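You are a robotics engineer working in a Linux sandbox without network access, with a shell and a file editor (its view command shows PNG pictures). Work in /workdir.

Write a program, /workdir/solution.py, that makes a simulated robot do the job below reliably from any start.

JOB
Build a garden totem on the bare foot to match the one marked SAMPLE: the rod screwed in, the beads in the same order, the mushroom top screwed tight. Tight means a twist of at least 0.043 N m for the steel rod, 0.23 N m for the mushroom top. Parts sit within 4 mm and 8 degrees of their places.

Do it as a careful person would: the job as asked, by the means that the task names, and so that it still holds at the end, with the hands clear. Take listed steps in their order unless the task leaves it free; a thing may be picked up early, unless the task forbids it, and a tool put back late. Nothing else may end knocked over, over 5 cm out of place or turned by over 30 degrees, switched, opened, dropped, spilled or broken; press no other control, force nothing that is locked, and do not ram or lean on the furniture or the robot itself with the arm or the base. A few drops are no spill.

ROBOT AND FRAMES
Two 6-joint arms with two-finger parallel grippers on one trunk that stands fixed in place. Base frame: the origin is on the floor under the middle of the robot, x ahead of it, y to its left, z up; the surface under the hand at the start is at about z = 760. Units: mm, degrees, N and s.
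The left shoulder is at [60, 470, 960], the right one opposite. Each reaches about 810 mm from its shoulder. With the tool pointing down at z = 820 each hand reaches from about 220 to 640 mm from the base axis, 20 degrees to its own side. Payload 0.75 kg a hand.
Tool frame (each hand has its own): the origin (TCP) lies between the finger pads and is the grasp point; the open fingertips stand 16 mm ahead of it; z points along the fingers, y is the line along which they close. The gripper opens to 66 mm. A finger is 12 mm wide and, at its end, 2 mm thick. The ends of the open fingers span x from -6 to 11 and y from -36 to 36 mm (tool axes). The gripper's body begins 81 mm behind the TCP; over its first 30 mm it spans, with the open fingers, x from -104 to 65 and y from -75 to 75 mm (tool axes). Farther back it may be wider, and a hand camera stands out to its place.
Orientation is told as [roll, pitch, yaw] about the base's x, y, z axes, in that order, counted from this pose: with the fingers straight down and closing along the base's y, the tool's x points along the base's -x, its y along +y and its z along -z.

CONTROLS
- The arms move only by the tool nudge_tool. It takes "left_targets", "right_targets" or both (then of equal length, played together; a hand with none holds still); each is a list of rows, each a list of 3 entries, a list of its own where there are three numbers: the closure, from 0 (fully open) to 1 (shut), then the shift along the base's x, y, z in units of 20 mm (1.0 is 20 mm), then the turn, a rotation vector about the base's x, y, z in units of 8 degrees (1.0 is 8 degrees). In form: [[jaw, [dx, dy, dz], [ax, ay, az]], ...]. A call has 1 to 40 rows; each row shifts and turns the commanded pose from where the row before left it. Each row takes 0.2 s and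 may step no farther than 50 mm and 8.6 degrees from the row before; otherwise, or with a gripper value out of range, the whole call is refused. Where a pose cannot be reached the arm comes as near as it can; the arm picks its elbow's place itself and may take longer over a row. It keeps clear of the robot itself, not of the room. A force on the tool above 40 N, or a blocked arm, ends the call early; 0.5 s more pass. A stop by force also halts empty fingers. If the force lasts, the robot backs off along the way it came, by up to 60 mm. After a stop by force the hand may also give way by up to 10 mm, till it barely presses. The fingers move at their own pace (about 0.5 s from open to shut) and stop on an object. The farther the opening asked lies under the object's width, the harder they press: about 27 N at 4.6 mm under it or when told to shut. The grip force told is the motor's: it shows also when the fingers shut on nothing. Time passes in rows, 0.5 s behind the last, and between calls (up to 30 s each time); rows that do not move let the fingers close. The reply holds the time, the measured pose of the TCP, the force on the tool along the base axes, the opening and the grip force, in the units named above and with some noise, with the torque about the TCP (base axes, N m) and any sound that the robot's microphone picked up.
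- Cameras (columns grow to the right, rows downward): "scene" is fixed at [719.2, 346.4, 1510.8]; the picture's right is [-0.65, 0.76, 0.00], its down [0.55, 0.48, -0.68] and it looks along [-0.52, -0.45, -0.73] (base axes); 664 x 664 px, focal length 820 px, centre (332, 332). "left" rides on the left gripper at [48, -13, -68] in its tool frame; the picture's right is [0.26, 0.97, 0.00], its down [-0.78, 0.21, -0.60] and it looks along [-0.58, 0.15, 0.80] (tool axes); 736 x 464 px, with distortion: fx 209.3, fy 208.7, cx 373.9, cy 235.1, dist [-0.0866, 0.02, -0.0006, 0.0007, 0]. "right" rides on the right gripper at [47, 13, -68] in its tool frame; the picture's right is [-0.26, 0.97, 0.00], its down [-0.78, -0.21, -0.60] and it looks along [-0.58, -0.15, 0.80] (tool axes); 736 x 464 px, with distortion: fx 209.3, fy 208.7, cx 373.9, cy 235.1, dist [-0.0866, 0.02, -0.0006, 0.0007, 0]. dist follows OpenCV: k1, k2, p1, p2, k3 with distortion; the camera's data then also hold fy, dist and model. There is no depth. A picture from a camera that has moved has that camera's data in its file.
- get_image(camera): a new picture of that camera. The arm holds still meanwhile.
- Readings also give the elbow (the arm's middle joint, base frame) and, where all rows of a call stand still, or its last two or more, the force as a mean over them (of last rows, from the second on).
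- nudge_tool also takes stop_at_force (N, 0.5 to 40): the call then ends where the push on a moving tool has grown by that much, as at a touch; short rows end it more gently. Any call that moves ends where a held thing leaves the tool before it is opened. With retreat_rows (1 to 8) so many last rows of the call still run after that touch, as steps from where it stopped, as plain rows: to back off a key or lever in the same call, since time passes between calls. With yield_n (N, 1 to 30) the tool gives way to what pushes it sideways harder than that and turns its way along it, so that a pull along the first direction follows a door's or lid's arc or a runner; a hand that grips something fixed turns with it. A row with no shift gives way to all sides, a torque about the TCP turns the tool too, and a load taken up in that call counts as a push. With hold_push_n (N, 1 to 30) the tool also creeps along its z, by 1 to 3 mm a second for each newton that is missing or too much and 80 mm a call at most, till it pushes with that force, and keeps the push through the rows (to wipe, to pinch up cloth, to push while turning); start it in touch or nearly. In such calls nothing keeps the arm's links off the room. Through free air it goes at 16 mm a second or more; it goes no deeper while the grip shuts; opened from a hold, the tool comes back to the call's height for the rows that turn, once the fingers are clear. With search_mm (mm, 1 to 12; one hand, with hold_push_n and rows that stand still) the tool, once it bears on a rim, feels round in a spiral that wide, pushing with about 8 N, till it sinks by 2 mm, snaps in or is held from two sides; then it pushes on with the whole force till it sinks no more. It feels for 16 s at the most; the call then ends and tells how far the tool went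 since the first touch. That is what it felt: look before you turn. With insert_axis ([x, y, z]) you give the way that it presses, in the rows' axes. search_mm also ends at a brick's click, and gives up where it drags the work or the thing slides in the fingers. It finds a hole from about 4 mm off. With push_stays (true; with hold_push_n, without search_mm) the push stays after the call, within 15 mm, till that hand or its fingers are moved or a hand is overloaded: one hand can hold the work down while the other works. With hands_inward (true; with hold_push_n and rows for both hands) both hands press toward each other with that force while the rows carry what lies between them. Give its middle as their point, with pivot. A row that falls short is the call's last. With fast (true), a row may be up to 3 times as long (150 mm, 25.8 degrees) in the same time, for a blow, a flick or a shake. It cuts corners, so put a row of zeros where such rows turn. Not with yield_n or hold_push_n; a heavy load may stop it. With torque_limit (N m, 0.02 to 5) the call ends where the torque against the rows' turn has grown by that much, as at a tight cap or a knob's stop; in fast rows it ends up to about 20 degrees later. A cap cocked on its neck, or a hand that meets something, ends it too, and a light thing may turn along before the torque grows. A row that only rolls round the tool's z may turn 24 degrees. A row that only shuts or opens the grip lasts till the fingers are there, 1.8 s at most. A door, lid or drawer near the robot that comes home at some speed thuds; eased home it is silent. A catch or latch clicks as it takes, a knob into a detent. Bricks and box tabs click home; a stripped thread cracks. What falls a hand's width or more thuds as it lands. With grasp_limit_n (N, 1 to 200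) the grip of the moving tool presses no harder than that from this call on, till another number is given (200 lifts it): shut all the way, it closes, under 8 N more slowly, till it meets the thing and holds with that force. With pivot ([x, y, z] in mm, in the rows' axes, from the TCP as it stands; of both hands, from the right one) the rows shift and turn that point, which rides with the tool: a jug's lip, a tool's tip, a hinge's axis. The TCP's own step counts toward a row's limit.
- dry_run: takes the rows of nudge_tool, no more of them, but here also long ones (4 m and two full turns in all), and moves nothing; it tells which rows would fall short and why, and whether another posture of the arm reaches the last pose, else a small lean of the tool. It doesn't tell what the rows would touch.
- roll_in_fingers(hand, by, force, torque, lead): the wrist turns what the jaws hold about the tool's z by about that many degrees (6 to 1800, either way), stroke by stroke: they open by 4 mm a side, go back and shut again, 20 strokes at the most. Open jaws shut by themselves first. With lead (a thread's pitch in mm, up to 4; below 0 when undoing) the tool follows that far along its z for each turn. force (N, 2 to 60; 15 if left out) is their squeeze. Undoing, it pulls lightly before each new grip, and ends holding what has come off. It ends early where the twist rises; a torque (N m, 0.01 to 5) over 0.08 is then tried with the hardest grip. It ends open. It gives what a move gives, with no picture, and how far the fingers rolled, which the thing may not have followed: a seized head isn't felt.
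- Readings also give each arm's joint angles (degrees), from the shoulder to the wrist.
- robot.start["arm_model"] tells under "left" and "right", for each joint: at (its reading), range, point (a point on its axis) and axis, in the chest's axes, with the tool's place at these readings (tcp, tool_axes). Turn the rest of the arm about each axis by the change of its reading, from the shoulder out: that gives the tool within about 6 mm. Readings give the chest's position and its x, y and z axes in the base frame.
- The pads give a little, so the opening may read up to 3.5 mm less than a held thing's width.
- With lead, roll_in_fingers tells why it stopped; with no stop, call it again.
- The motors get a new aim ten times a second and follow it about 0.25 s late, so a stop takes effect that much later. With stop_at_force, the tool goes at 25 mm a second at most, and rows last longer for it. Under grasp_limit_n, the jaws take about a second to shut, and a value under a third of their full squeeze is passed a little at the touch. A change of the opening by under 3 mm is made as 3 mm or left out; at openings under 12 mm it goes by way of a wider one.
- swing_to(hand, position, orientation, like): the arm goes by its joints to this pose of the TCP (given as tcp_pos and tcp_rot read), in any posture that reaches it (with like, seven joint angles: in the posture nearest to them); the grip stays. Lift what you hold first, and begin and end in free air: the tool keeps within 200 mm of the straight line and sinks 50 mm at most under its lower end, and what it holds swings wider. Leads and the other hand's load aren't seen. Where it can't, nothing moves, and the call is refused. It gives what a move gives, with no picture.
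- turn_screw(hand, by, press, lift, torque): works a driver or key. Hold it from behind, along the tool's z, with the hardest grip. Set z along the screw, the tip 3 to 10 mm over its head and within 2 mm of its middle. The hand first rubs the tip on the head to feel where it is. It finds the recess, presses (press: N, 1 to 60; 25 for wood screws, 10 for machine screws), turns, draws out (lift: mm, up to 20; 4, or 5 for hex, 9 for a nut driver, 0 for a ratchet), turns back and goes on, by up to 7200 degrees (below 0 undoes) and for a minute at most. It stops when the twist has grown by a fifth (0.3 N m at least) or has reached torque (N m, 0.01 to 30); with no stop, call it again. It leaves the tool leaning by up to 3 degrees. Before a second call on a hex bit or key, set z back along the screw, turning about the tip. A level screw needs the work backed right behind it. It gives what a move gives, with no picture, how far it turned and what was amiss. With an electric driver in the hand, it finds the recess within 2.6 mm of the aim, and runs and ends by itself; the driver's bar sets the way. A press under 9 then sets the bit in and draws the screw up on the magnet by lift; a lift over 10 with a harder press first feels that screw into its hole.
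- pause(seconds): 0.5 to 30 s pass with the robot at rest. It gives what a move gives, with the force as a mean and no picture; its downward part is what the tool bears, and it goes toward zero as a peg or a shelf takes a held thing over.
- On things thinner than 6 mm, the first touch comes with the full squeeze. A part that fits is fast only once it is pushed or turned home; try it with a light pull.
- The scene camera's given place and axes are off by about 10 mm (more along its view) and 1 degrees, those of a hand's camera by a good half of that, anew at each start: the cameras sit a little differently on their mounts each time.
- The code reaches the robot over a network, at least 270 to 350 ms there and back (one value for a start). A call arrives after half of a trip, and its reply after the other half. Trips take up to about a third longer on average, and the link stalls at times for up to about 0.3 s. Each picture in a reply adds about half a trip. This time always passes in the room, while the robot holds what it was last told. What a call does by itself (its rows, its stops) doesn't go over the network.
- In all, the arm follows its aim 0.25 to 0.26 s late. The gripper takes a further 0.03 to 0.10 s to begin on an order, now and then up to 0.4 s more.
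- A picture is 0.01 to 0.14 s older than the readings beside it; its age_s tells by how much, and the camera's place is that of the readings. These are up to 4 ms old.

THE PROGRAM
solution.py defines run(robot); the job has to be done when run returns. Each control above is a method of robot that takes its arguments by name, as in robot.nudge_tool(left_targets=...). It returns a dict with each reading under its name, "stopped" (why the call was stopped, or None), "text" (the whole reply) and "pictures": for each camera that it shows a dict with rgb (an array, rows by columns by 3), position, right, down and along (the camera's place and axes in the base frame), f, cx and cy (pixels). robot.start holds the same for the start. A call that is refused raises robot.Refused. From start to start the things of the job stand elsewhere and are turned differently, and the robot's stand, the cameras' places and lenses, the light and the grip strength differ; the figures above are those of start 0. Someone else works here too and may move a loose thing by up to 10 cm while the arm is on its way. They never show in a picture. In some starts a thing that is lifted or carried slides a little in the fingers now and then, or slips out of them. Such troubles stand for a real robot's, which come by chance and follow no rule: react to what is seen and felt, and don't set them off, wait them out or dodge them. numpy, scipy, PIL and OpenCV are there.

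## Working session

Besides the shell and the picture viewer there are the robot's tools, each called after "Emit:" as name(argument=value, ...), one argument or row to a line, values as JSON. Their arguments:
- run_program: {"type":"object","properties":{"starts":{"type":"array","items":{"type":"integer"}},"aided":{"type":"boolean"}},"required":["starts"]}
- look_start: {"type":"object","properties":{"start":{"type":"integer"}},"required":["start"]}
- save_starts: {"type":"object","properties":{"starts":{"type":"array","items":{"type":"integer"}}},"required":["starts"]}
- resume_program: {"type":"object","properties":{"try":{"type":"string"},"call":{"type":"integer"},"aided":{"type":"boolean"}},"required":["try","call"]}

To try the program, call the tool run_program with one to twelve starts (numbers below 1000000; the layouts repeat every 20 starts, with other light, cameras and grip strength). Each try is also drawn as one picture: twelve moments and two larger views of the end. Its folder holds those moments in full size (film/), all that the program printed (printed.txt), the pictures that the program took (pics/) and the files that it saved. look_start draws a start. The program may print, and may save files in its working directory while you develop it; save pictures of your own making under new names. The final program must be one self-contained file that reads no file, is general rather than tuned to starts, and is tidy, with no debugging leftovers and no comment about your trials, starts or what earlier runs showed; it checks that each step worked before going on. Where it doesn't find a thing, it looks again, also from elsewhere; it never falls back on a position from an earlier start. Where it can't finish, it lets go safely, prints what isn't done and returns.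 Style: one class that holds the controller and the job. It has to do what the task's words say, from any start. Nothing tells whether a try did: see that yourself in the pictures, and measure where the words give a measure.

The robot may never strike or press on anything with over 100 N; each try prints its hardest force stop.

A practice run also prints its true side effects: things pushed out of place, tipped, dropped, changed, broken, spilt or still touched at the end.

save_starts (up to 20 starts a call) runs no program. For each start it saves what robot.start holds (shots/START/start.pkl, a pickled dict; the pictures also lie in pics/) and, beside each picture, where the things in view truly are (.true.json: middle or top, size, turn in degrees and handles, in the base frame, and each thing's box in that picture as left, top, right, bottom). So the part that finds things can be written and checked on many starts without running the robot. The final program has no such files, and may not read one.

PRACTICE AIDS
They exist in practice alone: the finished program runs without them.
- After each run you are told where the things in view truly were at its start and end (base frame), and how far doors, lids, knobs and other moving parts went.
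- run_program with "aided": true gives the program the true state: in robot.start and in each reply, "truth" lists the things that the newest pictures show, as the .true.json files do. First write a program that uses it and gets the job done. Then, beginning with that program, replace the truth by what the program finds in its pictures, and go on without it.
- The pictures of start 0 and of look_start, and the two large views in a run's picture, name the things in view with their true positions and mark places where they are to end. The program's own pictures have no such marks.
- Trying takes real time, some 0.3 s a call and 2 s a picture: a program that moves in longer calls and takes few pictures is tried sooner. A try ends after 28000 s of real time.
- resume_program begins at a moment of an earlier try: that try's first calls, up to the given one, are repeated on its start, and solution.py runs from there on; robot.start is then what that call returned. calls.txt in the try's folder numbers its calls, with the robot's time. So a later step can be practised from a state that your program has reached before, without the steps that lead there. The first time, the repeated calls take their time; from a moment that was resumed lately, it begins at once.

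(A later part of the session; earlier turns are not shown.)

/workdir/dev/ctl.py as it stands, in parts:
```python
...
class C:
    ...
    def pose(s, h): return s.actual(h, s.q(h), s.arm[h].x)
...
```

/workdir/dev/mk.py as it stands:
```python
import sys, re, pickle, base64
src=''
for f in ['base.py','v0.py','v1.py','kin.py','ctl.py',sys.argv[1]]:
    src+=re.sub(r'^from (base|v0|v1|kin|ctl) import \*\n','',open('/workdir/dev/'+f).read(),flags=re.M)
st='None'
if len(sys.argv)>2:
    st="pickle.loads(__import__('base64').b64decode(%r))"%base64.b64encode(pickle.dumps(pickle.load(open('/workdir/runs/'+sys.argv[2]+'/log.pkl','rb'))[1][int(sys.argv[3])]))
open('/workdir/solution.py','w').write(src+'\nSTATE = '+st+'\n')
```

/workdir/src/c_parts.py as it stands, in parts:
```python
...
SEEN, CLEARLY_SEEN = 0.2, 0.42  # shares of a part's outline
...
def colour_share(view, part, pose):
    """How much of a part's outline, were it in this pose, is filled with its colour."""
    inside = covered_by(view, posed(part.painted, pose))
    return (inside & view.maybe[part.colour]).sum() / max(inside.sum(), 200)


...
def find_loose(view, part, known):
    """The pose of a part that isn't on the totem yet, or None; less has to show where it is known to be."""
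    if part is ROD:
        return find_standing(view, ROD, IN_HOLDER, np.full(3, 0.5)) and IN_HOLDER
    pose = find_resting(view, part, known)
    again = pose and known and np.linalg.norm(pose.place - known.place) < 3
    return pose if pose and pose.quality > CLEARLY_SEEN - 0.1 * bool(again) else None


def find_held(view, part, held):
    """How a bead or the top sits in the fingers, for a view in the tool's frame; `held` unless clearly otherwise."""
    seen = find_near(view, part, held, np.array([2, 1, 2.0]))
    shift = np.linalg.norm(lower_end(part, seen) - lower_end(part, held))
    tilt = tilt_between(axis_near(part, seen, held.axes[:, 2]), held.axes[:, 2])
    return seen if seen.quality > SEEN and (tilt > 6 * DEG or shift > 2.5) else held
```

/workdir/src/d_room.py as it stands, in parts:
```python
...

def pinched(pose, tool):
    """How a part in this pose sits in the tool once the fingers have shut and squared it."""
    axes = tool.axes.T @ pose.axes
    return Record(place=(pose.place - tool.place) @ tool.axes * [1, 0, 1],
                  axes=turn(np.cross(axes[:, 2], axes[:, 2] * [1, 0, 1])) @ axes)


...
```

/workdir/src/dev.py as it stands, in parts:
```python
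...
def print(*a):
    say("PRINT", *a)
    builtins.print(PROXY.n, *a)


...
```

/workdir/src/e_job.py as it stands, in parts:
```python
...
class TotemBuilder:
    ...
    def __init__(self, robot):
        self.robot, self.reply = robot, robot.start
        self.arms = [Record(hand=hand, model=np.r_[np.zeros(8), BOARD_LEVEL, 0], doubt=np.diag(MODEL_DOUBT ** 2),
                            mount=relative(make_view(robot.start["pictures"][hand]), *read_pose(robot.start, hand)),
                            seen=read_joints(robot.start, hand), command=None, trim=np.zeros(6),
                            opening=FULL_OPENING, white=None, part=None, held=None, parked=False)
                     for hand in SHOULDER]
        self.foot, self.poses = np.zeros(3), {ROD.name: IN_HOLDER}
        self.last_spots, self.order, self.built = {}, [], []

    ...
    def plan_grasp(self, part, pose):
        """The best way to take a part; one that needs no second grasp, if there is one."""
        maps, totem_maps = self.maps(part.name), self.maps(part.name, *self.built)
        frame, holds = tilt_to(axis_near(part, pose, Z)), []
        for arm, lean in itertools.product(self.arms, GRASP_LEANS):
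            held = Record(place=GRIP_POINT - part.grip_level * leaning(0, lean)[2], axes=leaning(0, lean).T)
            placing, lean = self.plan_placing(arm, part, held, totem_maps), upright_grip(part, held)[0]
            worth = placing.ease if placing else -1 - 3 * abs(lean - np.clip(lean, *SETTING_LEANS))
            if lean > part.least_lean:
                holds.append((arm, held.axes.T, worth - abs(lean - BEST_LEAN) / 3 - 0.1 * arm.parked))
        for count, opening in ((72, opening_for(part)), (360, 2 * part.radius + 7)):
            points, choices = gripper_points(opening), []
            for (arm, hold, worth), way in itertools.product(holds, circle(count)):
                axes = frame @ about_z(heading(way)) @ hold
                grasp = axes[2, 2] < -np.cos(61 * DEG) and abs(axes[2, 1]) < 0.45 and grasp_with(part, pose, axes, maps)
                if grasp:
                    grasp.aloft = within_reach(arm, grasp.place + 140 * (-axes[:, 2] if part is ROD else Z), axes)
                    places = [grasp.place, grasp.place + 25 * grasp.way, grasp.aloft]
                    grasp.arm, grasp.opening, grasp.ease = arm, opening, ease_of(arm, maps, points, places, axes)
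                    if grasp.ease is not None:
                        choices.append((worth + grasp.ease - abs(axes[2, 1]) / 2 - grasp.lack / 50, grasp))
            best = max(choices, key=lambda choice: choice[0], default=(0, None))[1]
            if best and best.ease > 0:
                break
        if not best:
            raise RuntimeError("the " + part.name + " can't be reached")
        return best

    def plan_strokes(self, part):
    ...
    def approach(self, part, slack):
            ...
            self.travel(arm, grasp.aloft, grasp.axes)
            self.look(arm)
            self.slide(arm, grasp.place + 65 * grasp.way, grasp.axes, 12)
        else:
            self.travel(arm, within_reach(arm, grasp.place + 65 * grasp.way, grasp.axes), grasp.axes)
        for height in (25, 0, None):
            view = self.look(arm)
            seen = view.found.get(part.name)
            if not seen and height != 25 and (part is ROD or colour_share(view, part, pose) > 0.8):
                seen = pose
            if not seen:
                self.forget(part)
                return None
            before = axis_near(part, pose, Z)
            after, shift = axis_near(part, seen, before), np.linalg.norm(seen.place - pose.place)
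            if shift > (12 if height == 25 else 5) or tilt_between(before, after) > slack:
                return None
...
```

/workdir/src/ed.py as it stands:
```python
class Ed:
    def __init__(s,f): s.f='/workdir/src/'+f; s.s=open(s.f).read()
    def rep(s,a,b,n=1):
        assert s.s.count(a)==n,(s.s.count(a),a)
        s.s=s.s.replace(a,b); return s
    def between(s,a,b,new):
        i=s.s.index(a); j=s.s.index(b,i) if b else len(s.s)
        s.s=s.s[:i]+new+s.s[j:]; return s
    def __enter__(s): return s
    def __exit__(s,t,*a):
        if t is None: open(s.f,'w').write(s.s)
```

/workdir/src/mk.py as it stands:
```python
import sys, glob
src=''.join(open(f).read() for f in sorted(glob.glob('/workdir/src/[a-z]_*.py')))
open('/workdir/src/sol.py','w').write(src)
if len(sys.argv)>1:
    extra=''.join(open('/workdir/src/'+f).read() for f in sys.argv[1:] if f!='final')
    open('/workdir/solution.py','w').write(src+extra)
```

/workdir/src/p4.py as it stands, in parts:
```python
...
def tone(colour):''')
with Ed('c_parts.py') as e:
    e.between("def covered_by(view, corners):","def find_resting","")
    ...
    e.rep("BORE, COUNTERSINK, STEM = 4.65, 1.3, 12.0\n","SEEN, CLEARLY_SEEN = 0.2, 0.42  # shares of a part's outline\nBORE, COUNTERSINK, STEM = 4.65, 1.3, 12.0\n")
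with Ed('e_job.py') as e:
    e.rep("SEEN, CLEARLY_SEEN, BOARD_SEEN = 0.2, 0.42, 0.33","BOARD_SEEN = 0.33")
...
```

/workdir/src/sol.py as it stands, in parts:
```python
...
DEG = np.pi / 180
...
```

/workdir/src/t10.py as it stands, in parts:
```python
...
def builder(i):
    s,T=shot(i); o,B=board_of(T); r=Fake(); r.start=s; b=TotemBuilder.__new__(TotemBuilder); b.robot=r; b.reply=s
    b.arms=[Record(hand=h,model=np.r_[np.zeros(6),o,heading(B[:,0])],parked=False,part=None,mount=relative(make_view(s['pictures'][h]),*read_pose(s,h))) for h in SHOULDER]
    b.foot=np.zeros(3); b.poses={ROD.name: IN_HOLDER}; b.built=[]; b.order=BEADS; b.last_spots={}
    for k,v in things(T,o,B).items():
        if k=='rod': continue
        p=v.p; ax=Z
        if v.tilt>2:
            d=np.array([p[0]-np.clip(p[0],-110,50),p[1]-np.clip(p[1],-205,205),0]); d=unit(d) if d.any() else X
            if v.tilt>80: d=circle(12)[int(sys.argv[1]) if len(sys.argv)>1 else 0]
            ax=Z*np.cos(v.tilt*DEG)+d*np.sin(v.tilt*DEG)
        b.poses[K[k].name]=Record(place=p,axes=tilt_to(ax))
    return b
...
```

```bash
cd /workdir/src; cat > /tmp/e8.py <<'EOF'
import sys; sys.path.insert(0,'/workdir/src')
from ed import Ed
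with Ed('c_parts.py') as e:
    e.between("    again = pose and known and","\n\ndef find_held",'''    shift = np.linalg.norm(pose.place - known.place) if pose and known else np.inf
    return pose if pose and pose.quality > CLEARLY_SEEN - np.interp(shift, (3, 9), (0.1, 0)) else None
''')
with Ed('e_job.py') as e:
    e.rep("colour_share(view, part, pose) > 0.8)","colour_share(view, part, pose) > 0.87 - slack / 2)")
    e.rep("self.last_spots, self.order, self.built = {}, [], []","self.last_spots, self.tried, self.order, self.built = {}, [], [], []")
    e.rep('''                        choices.append((worth + grasp.ease - abs(axes[2, 1]) / 2 - grasp.lack / 50, grasp))''',
'''                        flaws = abs(axes[2, 1]) / 2 + grasp.lack / 50 + 0.3 * times_tried(grasp, self.tried)
                        choices.append((worth + grasp.ease - flaws, grasp))''')
    e.rep('''            raise RuntimeError("the " + part.name + " can't be reached")
        return best''','''            raise RuntimeError("the " + part.name + " can't be reached")
        self.tried.append(best)
        return best''')
    e.rep('''"""The best way to take a part; one that needs no second grasp, if there is one."""''','''"""The best way to take a part: if possible, one that needs no second grasp and hasn't failed before."""''')
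with Ed('d_room.py') as e:
    e.rep('''def pinched(pose, tool):''','''def times_tried(grasp, earlier):
    return sum(old.arm is grasp.arm and np.linalg.norm(old.place - grasp.place) < 15
               and (old.axes * grasp.axes).sum() > 1 + 2 * np.cos(25 * DEG) for old in earlier)


def pinched(pose, tool):''')
EOF
python3 /tmp/e8.py; sed -i 's/b.built=\[\];/b.built=[]; b.tried=[];/' t10.py; cd ..; F='s/foot \[[^]]*\] cpu [0-9.]+//; s/(bl|gr|ye|pi|pu|mu) \[[^]]*\] t[0-9]+\/[0-9?]+ q[0-9.]+;? ?//g'; awk '$1>=354 && $1<=372' runs/034_start212/log.txt | sed -E "$F" | cut -c1-200; echo; awk '($1>=180 && $1<=190) || ($1>=299 && $1<=308)' runs/034_start222/log.txt | sed -E "$F" | cut -c1-180; sed -n '358,364p' runs/034_start212/calls.txt | cut -c1-250
```

```text
 354   614   look left q0.55 at [-26.7  43.6 212.5] dq [-0.   0.2 -0.5  0.   1.5 -1.5]  | 
 354   614   view_spot [  0.   0. 144.] 150 0.70 0 -> view 
 354   614   height_on_totem view mushroom top -> 6.05 | true [  1.  -1. 176.] t0 y63
 354   614   spare_thread mushroom top -> 5.00 | true [  1.  -1. 176.] t0 y63
 357   621   look left q0.60 at [ -5.6  10.5 237. ] dq [-0.   0.2 -0.5  0.2  1.4 -1.6]  | 
 360   626   look left q0.52 at [ -0.8   1.4 193.3] dq [ 0.   0.2 -0.4  0.   1.6 -1.6]  | 
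 362   630   look left q0.54 at [ -1.6  -2.2 176.9] dq [-0.   0.2 -0.4 -0.1  1.4 -1.5]  | 
 363   634   begin_strokes plan(left 239) mushroom top 174.70 RAISED the left arm doesn't get where it should
 363   634 PRINT Trouble: the left arm doesn't get where it should
 366   638   recover -> None 
 368   643   look left q0.54 at [-25.5  43.6 212.4] dq [-0.   0.2 -0.4 -0.1  1.3 -1.4]  | 
 368   643   view_spot [  0.   0. 144.] 150 0.70 0 -> view 
 368   643   height_on_totem view mushroom top -> 5.81 | true [  1.  -1. 176.] t0 y63
 368   643   spare_thread mushroom top -> 5.00 | true [  1.  -1. 176.] t0 y63
 371   650   look left q0.58 at [ -7.8   9.6 235.2] dq [-0.   0.2 -0.4  0.2  1.3 -1.6]  | 

 180   345   look left q0.52 at [  0.1  -0.5 172.1] dq [ 0.   0.3 -0.3  0.1  1.8 -1.9]  | 
 180   345      held blue bead est [ -0.3  -0.1 166.3] t0 true [ -1.  -1. 166.] t0 y33 foot [ 0.  0. 15.] t0 y-91 w 48.8
 180   345   touch got 12.7 end [ -0.3  -0.  151.3] true [ -1.  -1. 166.] t0 y33 foot [ 0.  0. 15.] t0 y-91
 183   353   let_go left 199.00 -> None 
 184   353   look left q0.52 at [  0.2   1.4 199.8] dq [ 0.1  0.3 -0.3  0.1  1.8 -1.9]  | 
 184   353   height_on_totem view blue bead -> None | true [ 0.  0. 45.] t0 y33
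 184   353 PRINT Trouble: the blue bead doesn't show on the totem
 186   357   recover -> None 
 188   360   look left q0.50 at [-29.1  55.3 160.1] dq [-0.   0.2 -0.3 -0.   1.9 -1.8]  | 
 188   360   view_spot [ 0.  0. 45.] 190 0.44 -> view 
 188   360   height_on_totem view blue bead -> 0.09 | true [ 0.  0. 45.] t0 y33
 188   360 == STEP add yellow bead
 188   360   grasp yellow bead left pose pose([-121.2  108.1    7.4] z[-0.0, 0.0, 1.0] q0.32) true [-121.  108.    8.] t0 y34 q [-54.6  17.  126.6   0.   34.5   2.2] lean 0 lack 4.
 299   529   look left q0.52 at [  1.5  -0.8 174.5] dq [-0.1  0.3 -0.1  0.2  1.6 -2.1]  | 
 299   529      held purple bead est [  0.8   0.  166. ] t0 true [  1.  -1. 166.] t1 y171 foot [ 0.  0. 15.] t0 y-91 w 32.3
 299   529   touch got 11.0 end [  0.9  -0.  153. ] true [  1.  -1. 166.] t1 y171 foot [ 0.  0. 15.] t0 y-91
 302   535   let_go left 199.00 -> None 
 303   535   look left q0.54 at [  0.3  -0.6 202. ] dq [-0.1  0.3 -0.2  0.2  1.6 -2.1]  | 
 303   535   height_on_totem view purple bead -> None | true [  0.  -1. 139.] t0 y171
 303   535 PRINT Trouble: the purple bead doesn't show on the totem
 305   539   recover -> None 
 307   542   look left q0.54 at [-27.2  55.3 253. ] dq [-0.1  0.3 -0.1  0.1  1.7 -2.1]  | 
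 307   542   view_spot [  0.   0. 139.] 190 0.44 -> view 
 307   542   height_on_totem view purple bead -> 0.99 | true [  0.  -1. 139.] t0 y171
 307   542 == STEP add mushroom top
 307   542   grasp mushroom top left pose pose([78.4 82.7 19.4] z[0.0, -0.0, 1.0] q0.76) true [78. 83. 20.] t0 y75 q [-36.6  38.1  85.   -0.2  55.1 -24.5] lean 0 lack 0.0 ease 1.0
358 623.4 s nudge_tool
359 625.8 s nudge_tool
360 626.1 s get_image
361 629.8 s nudge_tool
362 630.2 s get_image
363 633.9 s nudge_tool
364 634.9 s nudge_tool
```

```bash
cd /workdir/src; sed -n '1,194p' b_cam.py; python3 mk.py; awk 'length>120{print FILENAME": "FNR": "length}' [a-e]_*.py; python3 - <<'EOF'
import ast,re
s=open('sol.py').read(); t=ast.parse(s)
names=[]
for n in ast.walk(t):
    if isinstance(n,ast.FunctionDef): names.append(n.name)
for n in t.body:
    if isinstance(n,ast.Assign): names+=[x.id for x in ast.walk(n.targets[0]) if isinstance(x,ast.Name)]
print([n for n in names if len(re.findall(r'\b'+n+r'\b',s))<2])
EOF
python3 -m pyflakes sol.py 2>&1 | head
```

```text
# Cameras and edges

def make_view(picture):
    left, _, right = np.linalg.svd(np.array([picture[k] for k in ("right", "down", "along")], float).T)
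    return Record(eye=np.array(picture["position"], float), axes=left @ right,
                  focal=np.array([picture["f"], picture.get("fy", picture["f"])]),
                  middle=np.array([picture["cx"], picture["cy"]]) - 0.5,
                  dist=np.array(picture.get("dist", [0] * 5), float),
                  rgb=picture["rgb"].astype(np.float32))


def placed(view, eye, axes):
    return Record(**{**vars(view), "eye": eye, "axes": axes})


def shifted(view, step):
    return placed(view, view.eye + step[:3], turn(step[3:6]) @ view.axes)


def relative(view, origin, axes):
    """The same view, told in the frame that has this origin and these axes."""
    return placed(view, (view.eye - origin) @ axes, axes.T @ view.axes)


def lens(view, points):
    """Pixels of points given in the camera's own axes."""
    depth = np.maximum(points[..., 2], 1e-3)
    x, y = points[..., 0] / depth, points[..., 1] / depth
    k1, k2, p1, p2, k3 = view.dist
    r = np.minimum(x * x + y * y, 25.0)
    gain = 1 + r * (k1 + r * (k2 + r * k3))
    bent = [x * gain + 2 * p1 * x * y + p2 * (r + 2 * x * x), y * gain + p1 * (r + 2 * y * y) + 2 * p2 * x * y]
    return np.stack(bent, -1) * view.focal + view.middle


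def project(view, points):
    return lens(view, (points - view.eye) @ view.axes)


def rays(view, pixels):
    way = np.c_[(pixels - view.middle) / view.focal, np.ones(len(pixels))]
    for _ in range(8):
        r = (way[:, :2] ** 2).sum(1, keepdims=True)
        way[:, :2] -= (lens(view, way) - pixels) / view.focal / (1 + r * (3 * view.dist[0] + 5 * view.dist[1] * r))
    return unit(way @ view.axes.T)


def in_picture(view, pixels, border=3):
    return ((pixels > border) & (pixels < np.array(view.rgb.shape[1::-1]) - 1 - border)).all(-1)


def pick_up_colours(image, pixels):
    flat = pixels.reshape(len(pixels), -1, 2).astype(np.float32)
    found = cv2.remap(image, flat, None, cv2.INTER_LINEAR, borderMode=cv2.BORDER_REPLICATE)
    return found.reshape(pixels.shape[:-1] + image.shape[2:])


def covered_by(view, corners):
    """The pixels that a convex body with these corners takes up."""
    mask = np.zeros(view.rgb.shape[:2], np.uint8)
    corners = corners[(corners - view.eye) @ view.axes[:, 2] > 10]
    if len(corners):
        cv2.fillConvexPoly(mask, cv2.convexHull(project(view, corners).clip(-2000, 2000).astype(np.int32)), 1)
    return mask > 0


def tone(colour):
    """Brightness, redness against blue and greenness, all as logarithms."""
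    red, green, blue = np.moveaxis(np.log(np.maximum(colour, 0) + 0.08), -1, 0)
    return np.stack([(red + green + blue) / 3, red - blue, green - (red + blue) / 2], -1)


def alike(tone_a, tone_b, sharpness=0.5):
    return np.exp(-sharpness * (((tone_a - tone_b) / TONE_SPREAD) ** 2).sum(-1))


def solid(corners, paint=None, sunk=0.0, edged=True):
    """A convex body. It shows through what lies less than `sunk` before it."""
    hull = ConvexHull(corners)
    face, k = np.nonzero(hull.neighbors > np.arange(len(hull.neighbors))[:, None])
    middle = corners.mean(0)
    return Record(ends=corners[np.stack([hull.simplices[face, (k + 1) % 3], hull.simplices[face, (k + 2) % 3]])],
                  sides=hull.equations[np.stack([face, hull.neighbors[face, k]])],
                  walls=np.unique(hull.equations.round(5), axis=0), paint=paint, sunk=sunk, edged=edged,
                  corners=corners, middle=middle, radius=np.linalg.norm(corners - middle, axis=1).max())


def cast(solids, eye, ways):
    """For each ray, the index of the first solid it meets (or -1) and how much that face looks up."""
    nearest, which, upward = np.full(len(ways), np.inf), np.full(len(ways), -1), np.ones(len(ways))
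    for index, body in enumerate(solids):
        toward = body.middle - eye
        near = np.nonzero(toward @ toward - np.maximum(ways @ toward, 0) ** 2 < body.radius ** 2)[0]
        if not len(near):
            continue
        rate = ways[near] @ body.walls[:, :3].T
        depth = -(body.walls @ np.r_[eye, 1]) / np.where(np.abs(rate) < 1e-9, 1e-9, rate)
        entering = np.where(rate < 0, depth, -np.inf)
        enter, leave = entering.max(1), np.where(rate >= 0, depth, np.inf).min(1)
        hit = (enter < leave) & (enter > 0) & (enter - body.sunk < nearest[near])
        nearest[near[hit]], which[near[hit]] = enter[hit] - body.sunk, index
        upward[near[hit]] = body.walls[entering.argmax(1)[hit], 2]
    return which, upward


def edges_at(view, points, outward, **more):
    """Those outline points that lie in the picture, with their pixels and outward normals there."""
    pixels = project(view, points)
    along = unit(project(view, points + 0.05 * np.cross(unit(points - view.eye), outward)) - pixels)
    normals = along[:, ::-1] * [1, -1]
    normals *= np.sign(((project(view, points + 0.05 * outward) - pixels) * normals).sum(1))[:, None]
    seen = in_picture(view, pixels) & ((points - view.eye) @ view.axes[:, 2] > 10)
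    return subset(Record(points=points, pixels=pixels, normals=normals, **more), seen)


def subset(edges, keep):
    return Record(**{name: value[keep] for name, value in vars(edges).items()})


def outline(solids, view, gap=3.0):
    """Points, `gap` pixels apart, on the visible outlines, with the colours expected on both sides."""
    points, outward, owner = [], [], []
    for index, body in enumerate(solids):
        facing = body.sides @ np.r_[view.eye, 1] > 0
        start, end = body.ends[:, (facing[0] != facing[1]) & body.edged]
        toward = (start + end) / 2 - view.eye
        across = np.cross(end - start, toward)
        size = np.linalg.norm(across, axis=1) / np.maximum((toward ** 2).sum(1), 900) * view.focal[0] / gap
        passed = np.r_[0, np.cumsum(size)]
        marks = np.arange(0.5, passed[-1])
        k = np.searchsorted(passed, marks) - 1
        points.append(start[k] + ((marks - passed[k]) / size[k])[:, None] * (end - start)[k])
        outward.append(unit(across[k]) * np.sign(((points[-1] - body.middle) * across[k]).sum(1))[:, None])
        owner += [index] * len(k)
    edges = edges_at(view, np.concatenate(points), np.concatenate(outward), owner=np.array(owner, int))
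    (inner, inner_up), (outer, outer_up), (beyond, _) = (
        cast(solids, view.eye, rays(view, edges.pixels + step * edges.normals)) for step in (-0.8, 0.8, 2.5))
    paints = np.array([PAINT[body.paint] for body in solids] + [PAINT[None]], float)
    edges.inside, edges.outside = (paints[which] * (SHADE + (1 - SHADE) * np.clip(up, 0, 1)[:, None])
                                   for which, up in ((inner, inner_up), (outer, outer_up)))
    edges.behind = outer
    return subset(edges, (inner == edges.owner) & (outer != inner) & (outer == beyond))


def cross_sections(image, edges, reach):
    """The picture across each edge point, in half pixels from `reach` + 2 inside to as far outside."""
    line = edges.pixels[:, None] + np.arange(-reach - 2, reach + 2.1, 0.5)[:, None] * edges.normals[:, None]
    along = edges.normals[:, None, ::-1] * [1, -1]
    return sum(pick_up_colours(image, line + k * along) for k in (-1, 0, 1)) / 3


def slopes(sections):
    return (sections[:, 4:] + 2 * sections[:, 3:-1] - 2 * sections[:, 1:-3] - sections[:, :-4]) / 4


def best_steps(slope, full, trust):
    """Offsets and weights of the four likeliest steps in each cross section."""
    before, here, after = slope[:, 1:-3], slope[:, 2:-2], slope[:, 3:-1]
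    offsets = (np.arange(here.shape[1]) - (here.shape[1] - 1) / 2) / 2
    offsets = offsets + np.clip((before - after) / np.minimum(before + after - 2 * here, -1e-9), -1, 1) / 4
    weights = np.where((here >= before) & (here > after), np.clip(here / full, 0, 1) * trust, 0)
    order = np.argsort(-weights, 1)[:, :4]
    return np.take_along_axis(offsets, order, 1), np.take_along_axis(weights, order, 1)


def fit_edges(edges, steps, pixels_for, state, prior, blurs):
    """Moves the state so that the edge points meet their steps; returns it, its covariance, the weights."""
    offsets, strengths = steps
    rows, probe = np.arange(len(offsets)), 1e-3 * np.sqrt(np.diag(prior))
    firmness = np.linalg.inv(prior)

    def offset_for(x):
        return ((pixels_for(x) - edges.pixels) * edges.normals).sum(1)

    def match(now, blur):
        misses = offsets - now[:, None]
        weights = strengths / (1 + (misses / blur) ** 2) ** 2
        best = weights.argmax(1)
        return misses[rows, best], weights[rows, best]

    for blur in blurs:
        now = offset_for(state)
        jacobian = np.stack([offset_for(state + step) - now for step in np.diag(probe)], 1) / probe
        miss, weight = match(now, blur)
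        weighted = jacobian.T * weight / max(blur, 1.0) ** 2
        covariance = np.linalg.inv(weighted @ jacobian + firmness)
        state = state + covariance @ (weighted @ miss - firmness @ state)
    return state, covariance, match(offset_for(state), 1.0)[1]


FIT_STAGES = ((8, (4, 3, 2, 1.5)), (3, (1.2, 0.8, 0.6, 0.6)))  # reach and blurs, in pixels


# The fingers
c_parts.py: 129: 123
c_parts.py: 284: 121
e_job.py: 177: 122
e_job.py: 181: 124
['__init__']
python3.13: No module named pyflakes
```

```bash
cd /workdir/src; wc -l *.py | tail -30; cat mk.py; awk 'length>120{print FILENAME": "FNR": "$0}' a_head.py b_cam.py c_parts.py d_room.py e_job.py
```

```text
    10 t25.py
    13 t26.py
    10 t27.py
    17 t28.py
    29 t29.py
    23 t3.py
    33 t30.py
     9 t31.py
    16 t32.py
    16 t33.py
    15 t34.py
    11 t35.py
     6 t4.py
     7 t40.py
    19 t41.py
    44 t42.py
    24 t43.py
    11 t44.py
    10 t45.py
    11 t46.py
     9 t47.py
    24 t48.py
    21 t5.py
    13 t6.py
    18 t7.py
    24 t8.py
    11 t9.py
    75 u.py
    29 x1.py
  4646 total
import sys, glob
src=''.join(open(f).read() for f in sorted(glob.glob('/workdir/src/[a-z]_*.py')))
open('/workdir/src/sol.py','w').write(src)
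if len(sys.argv)>1:
    extra=''.join(open('/workdir/src/'+f).read() for f in sys.argv[1:] if f!='final')
    open('/workdir/solution.py','w').write(src+extra)
c_parts.py: 129:         state += np.linalg.solve(across * weights.sum(1)[:, None] @ jacobian + firmness[:, None] * np.eye(6), pull)[..., 0]
c_parts.py: 284:         pose = fit_rod(view, expected, expected.place * FLAT, np.r_[play, 0.02, 0.02, 0.001], view.carried + ROD_SOCKETS)
e_job.py: 177:         view_doubt, prior = effect @ doubt @ effect.T + np.diag(MOUNT_DOUBT ** 2), np.diag(np.r_[[0] * 6, FOOT_PLAY ** 2])
e_job.py: 181:         state, covariance, quality = fit_board(expected, solids, search_board(expected)[0] if rough else np.zeros(6), prior)
```

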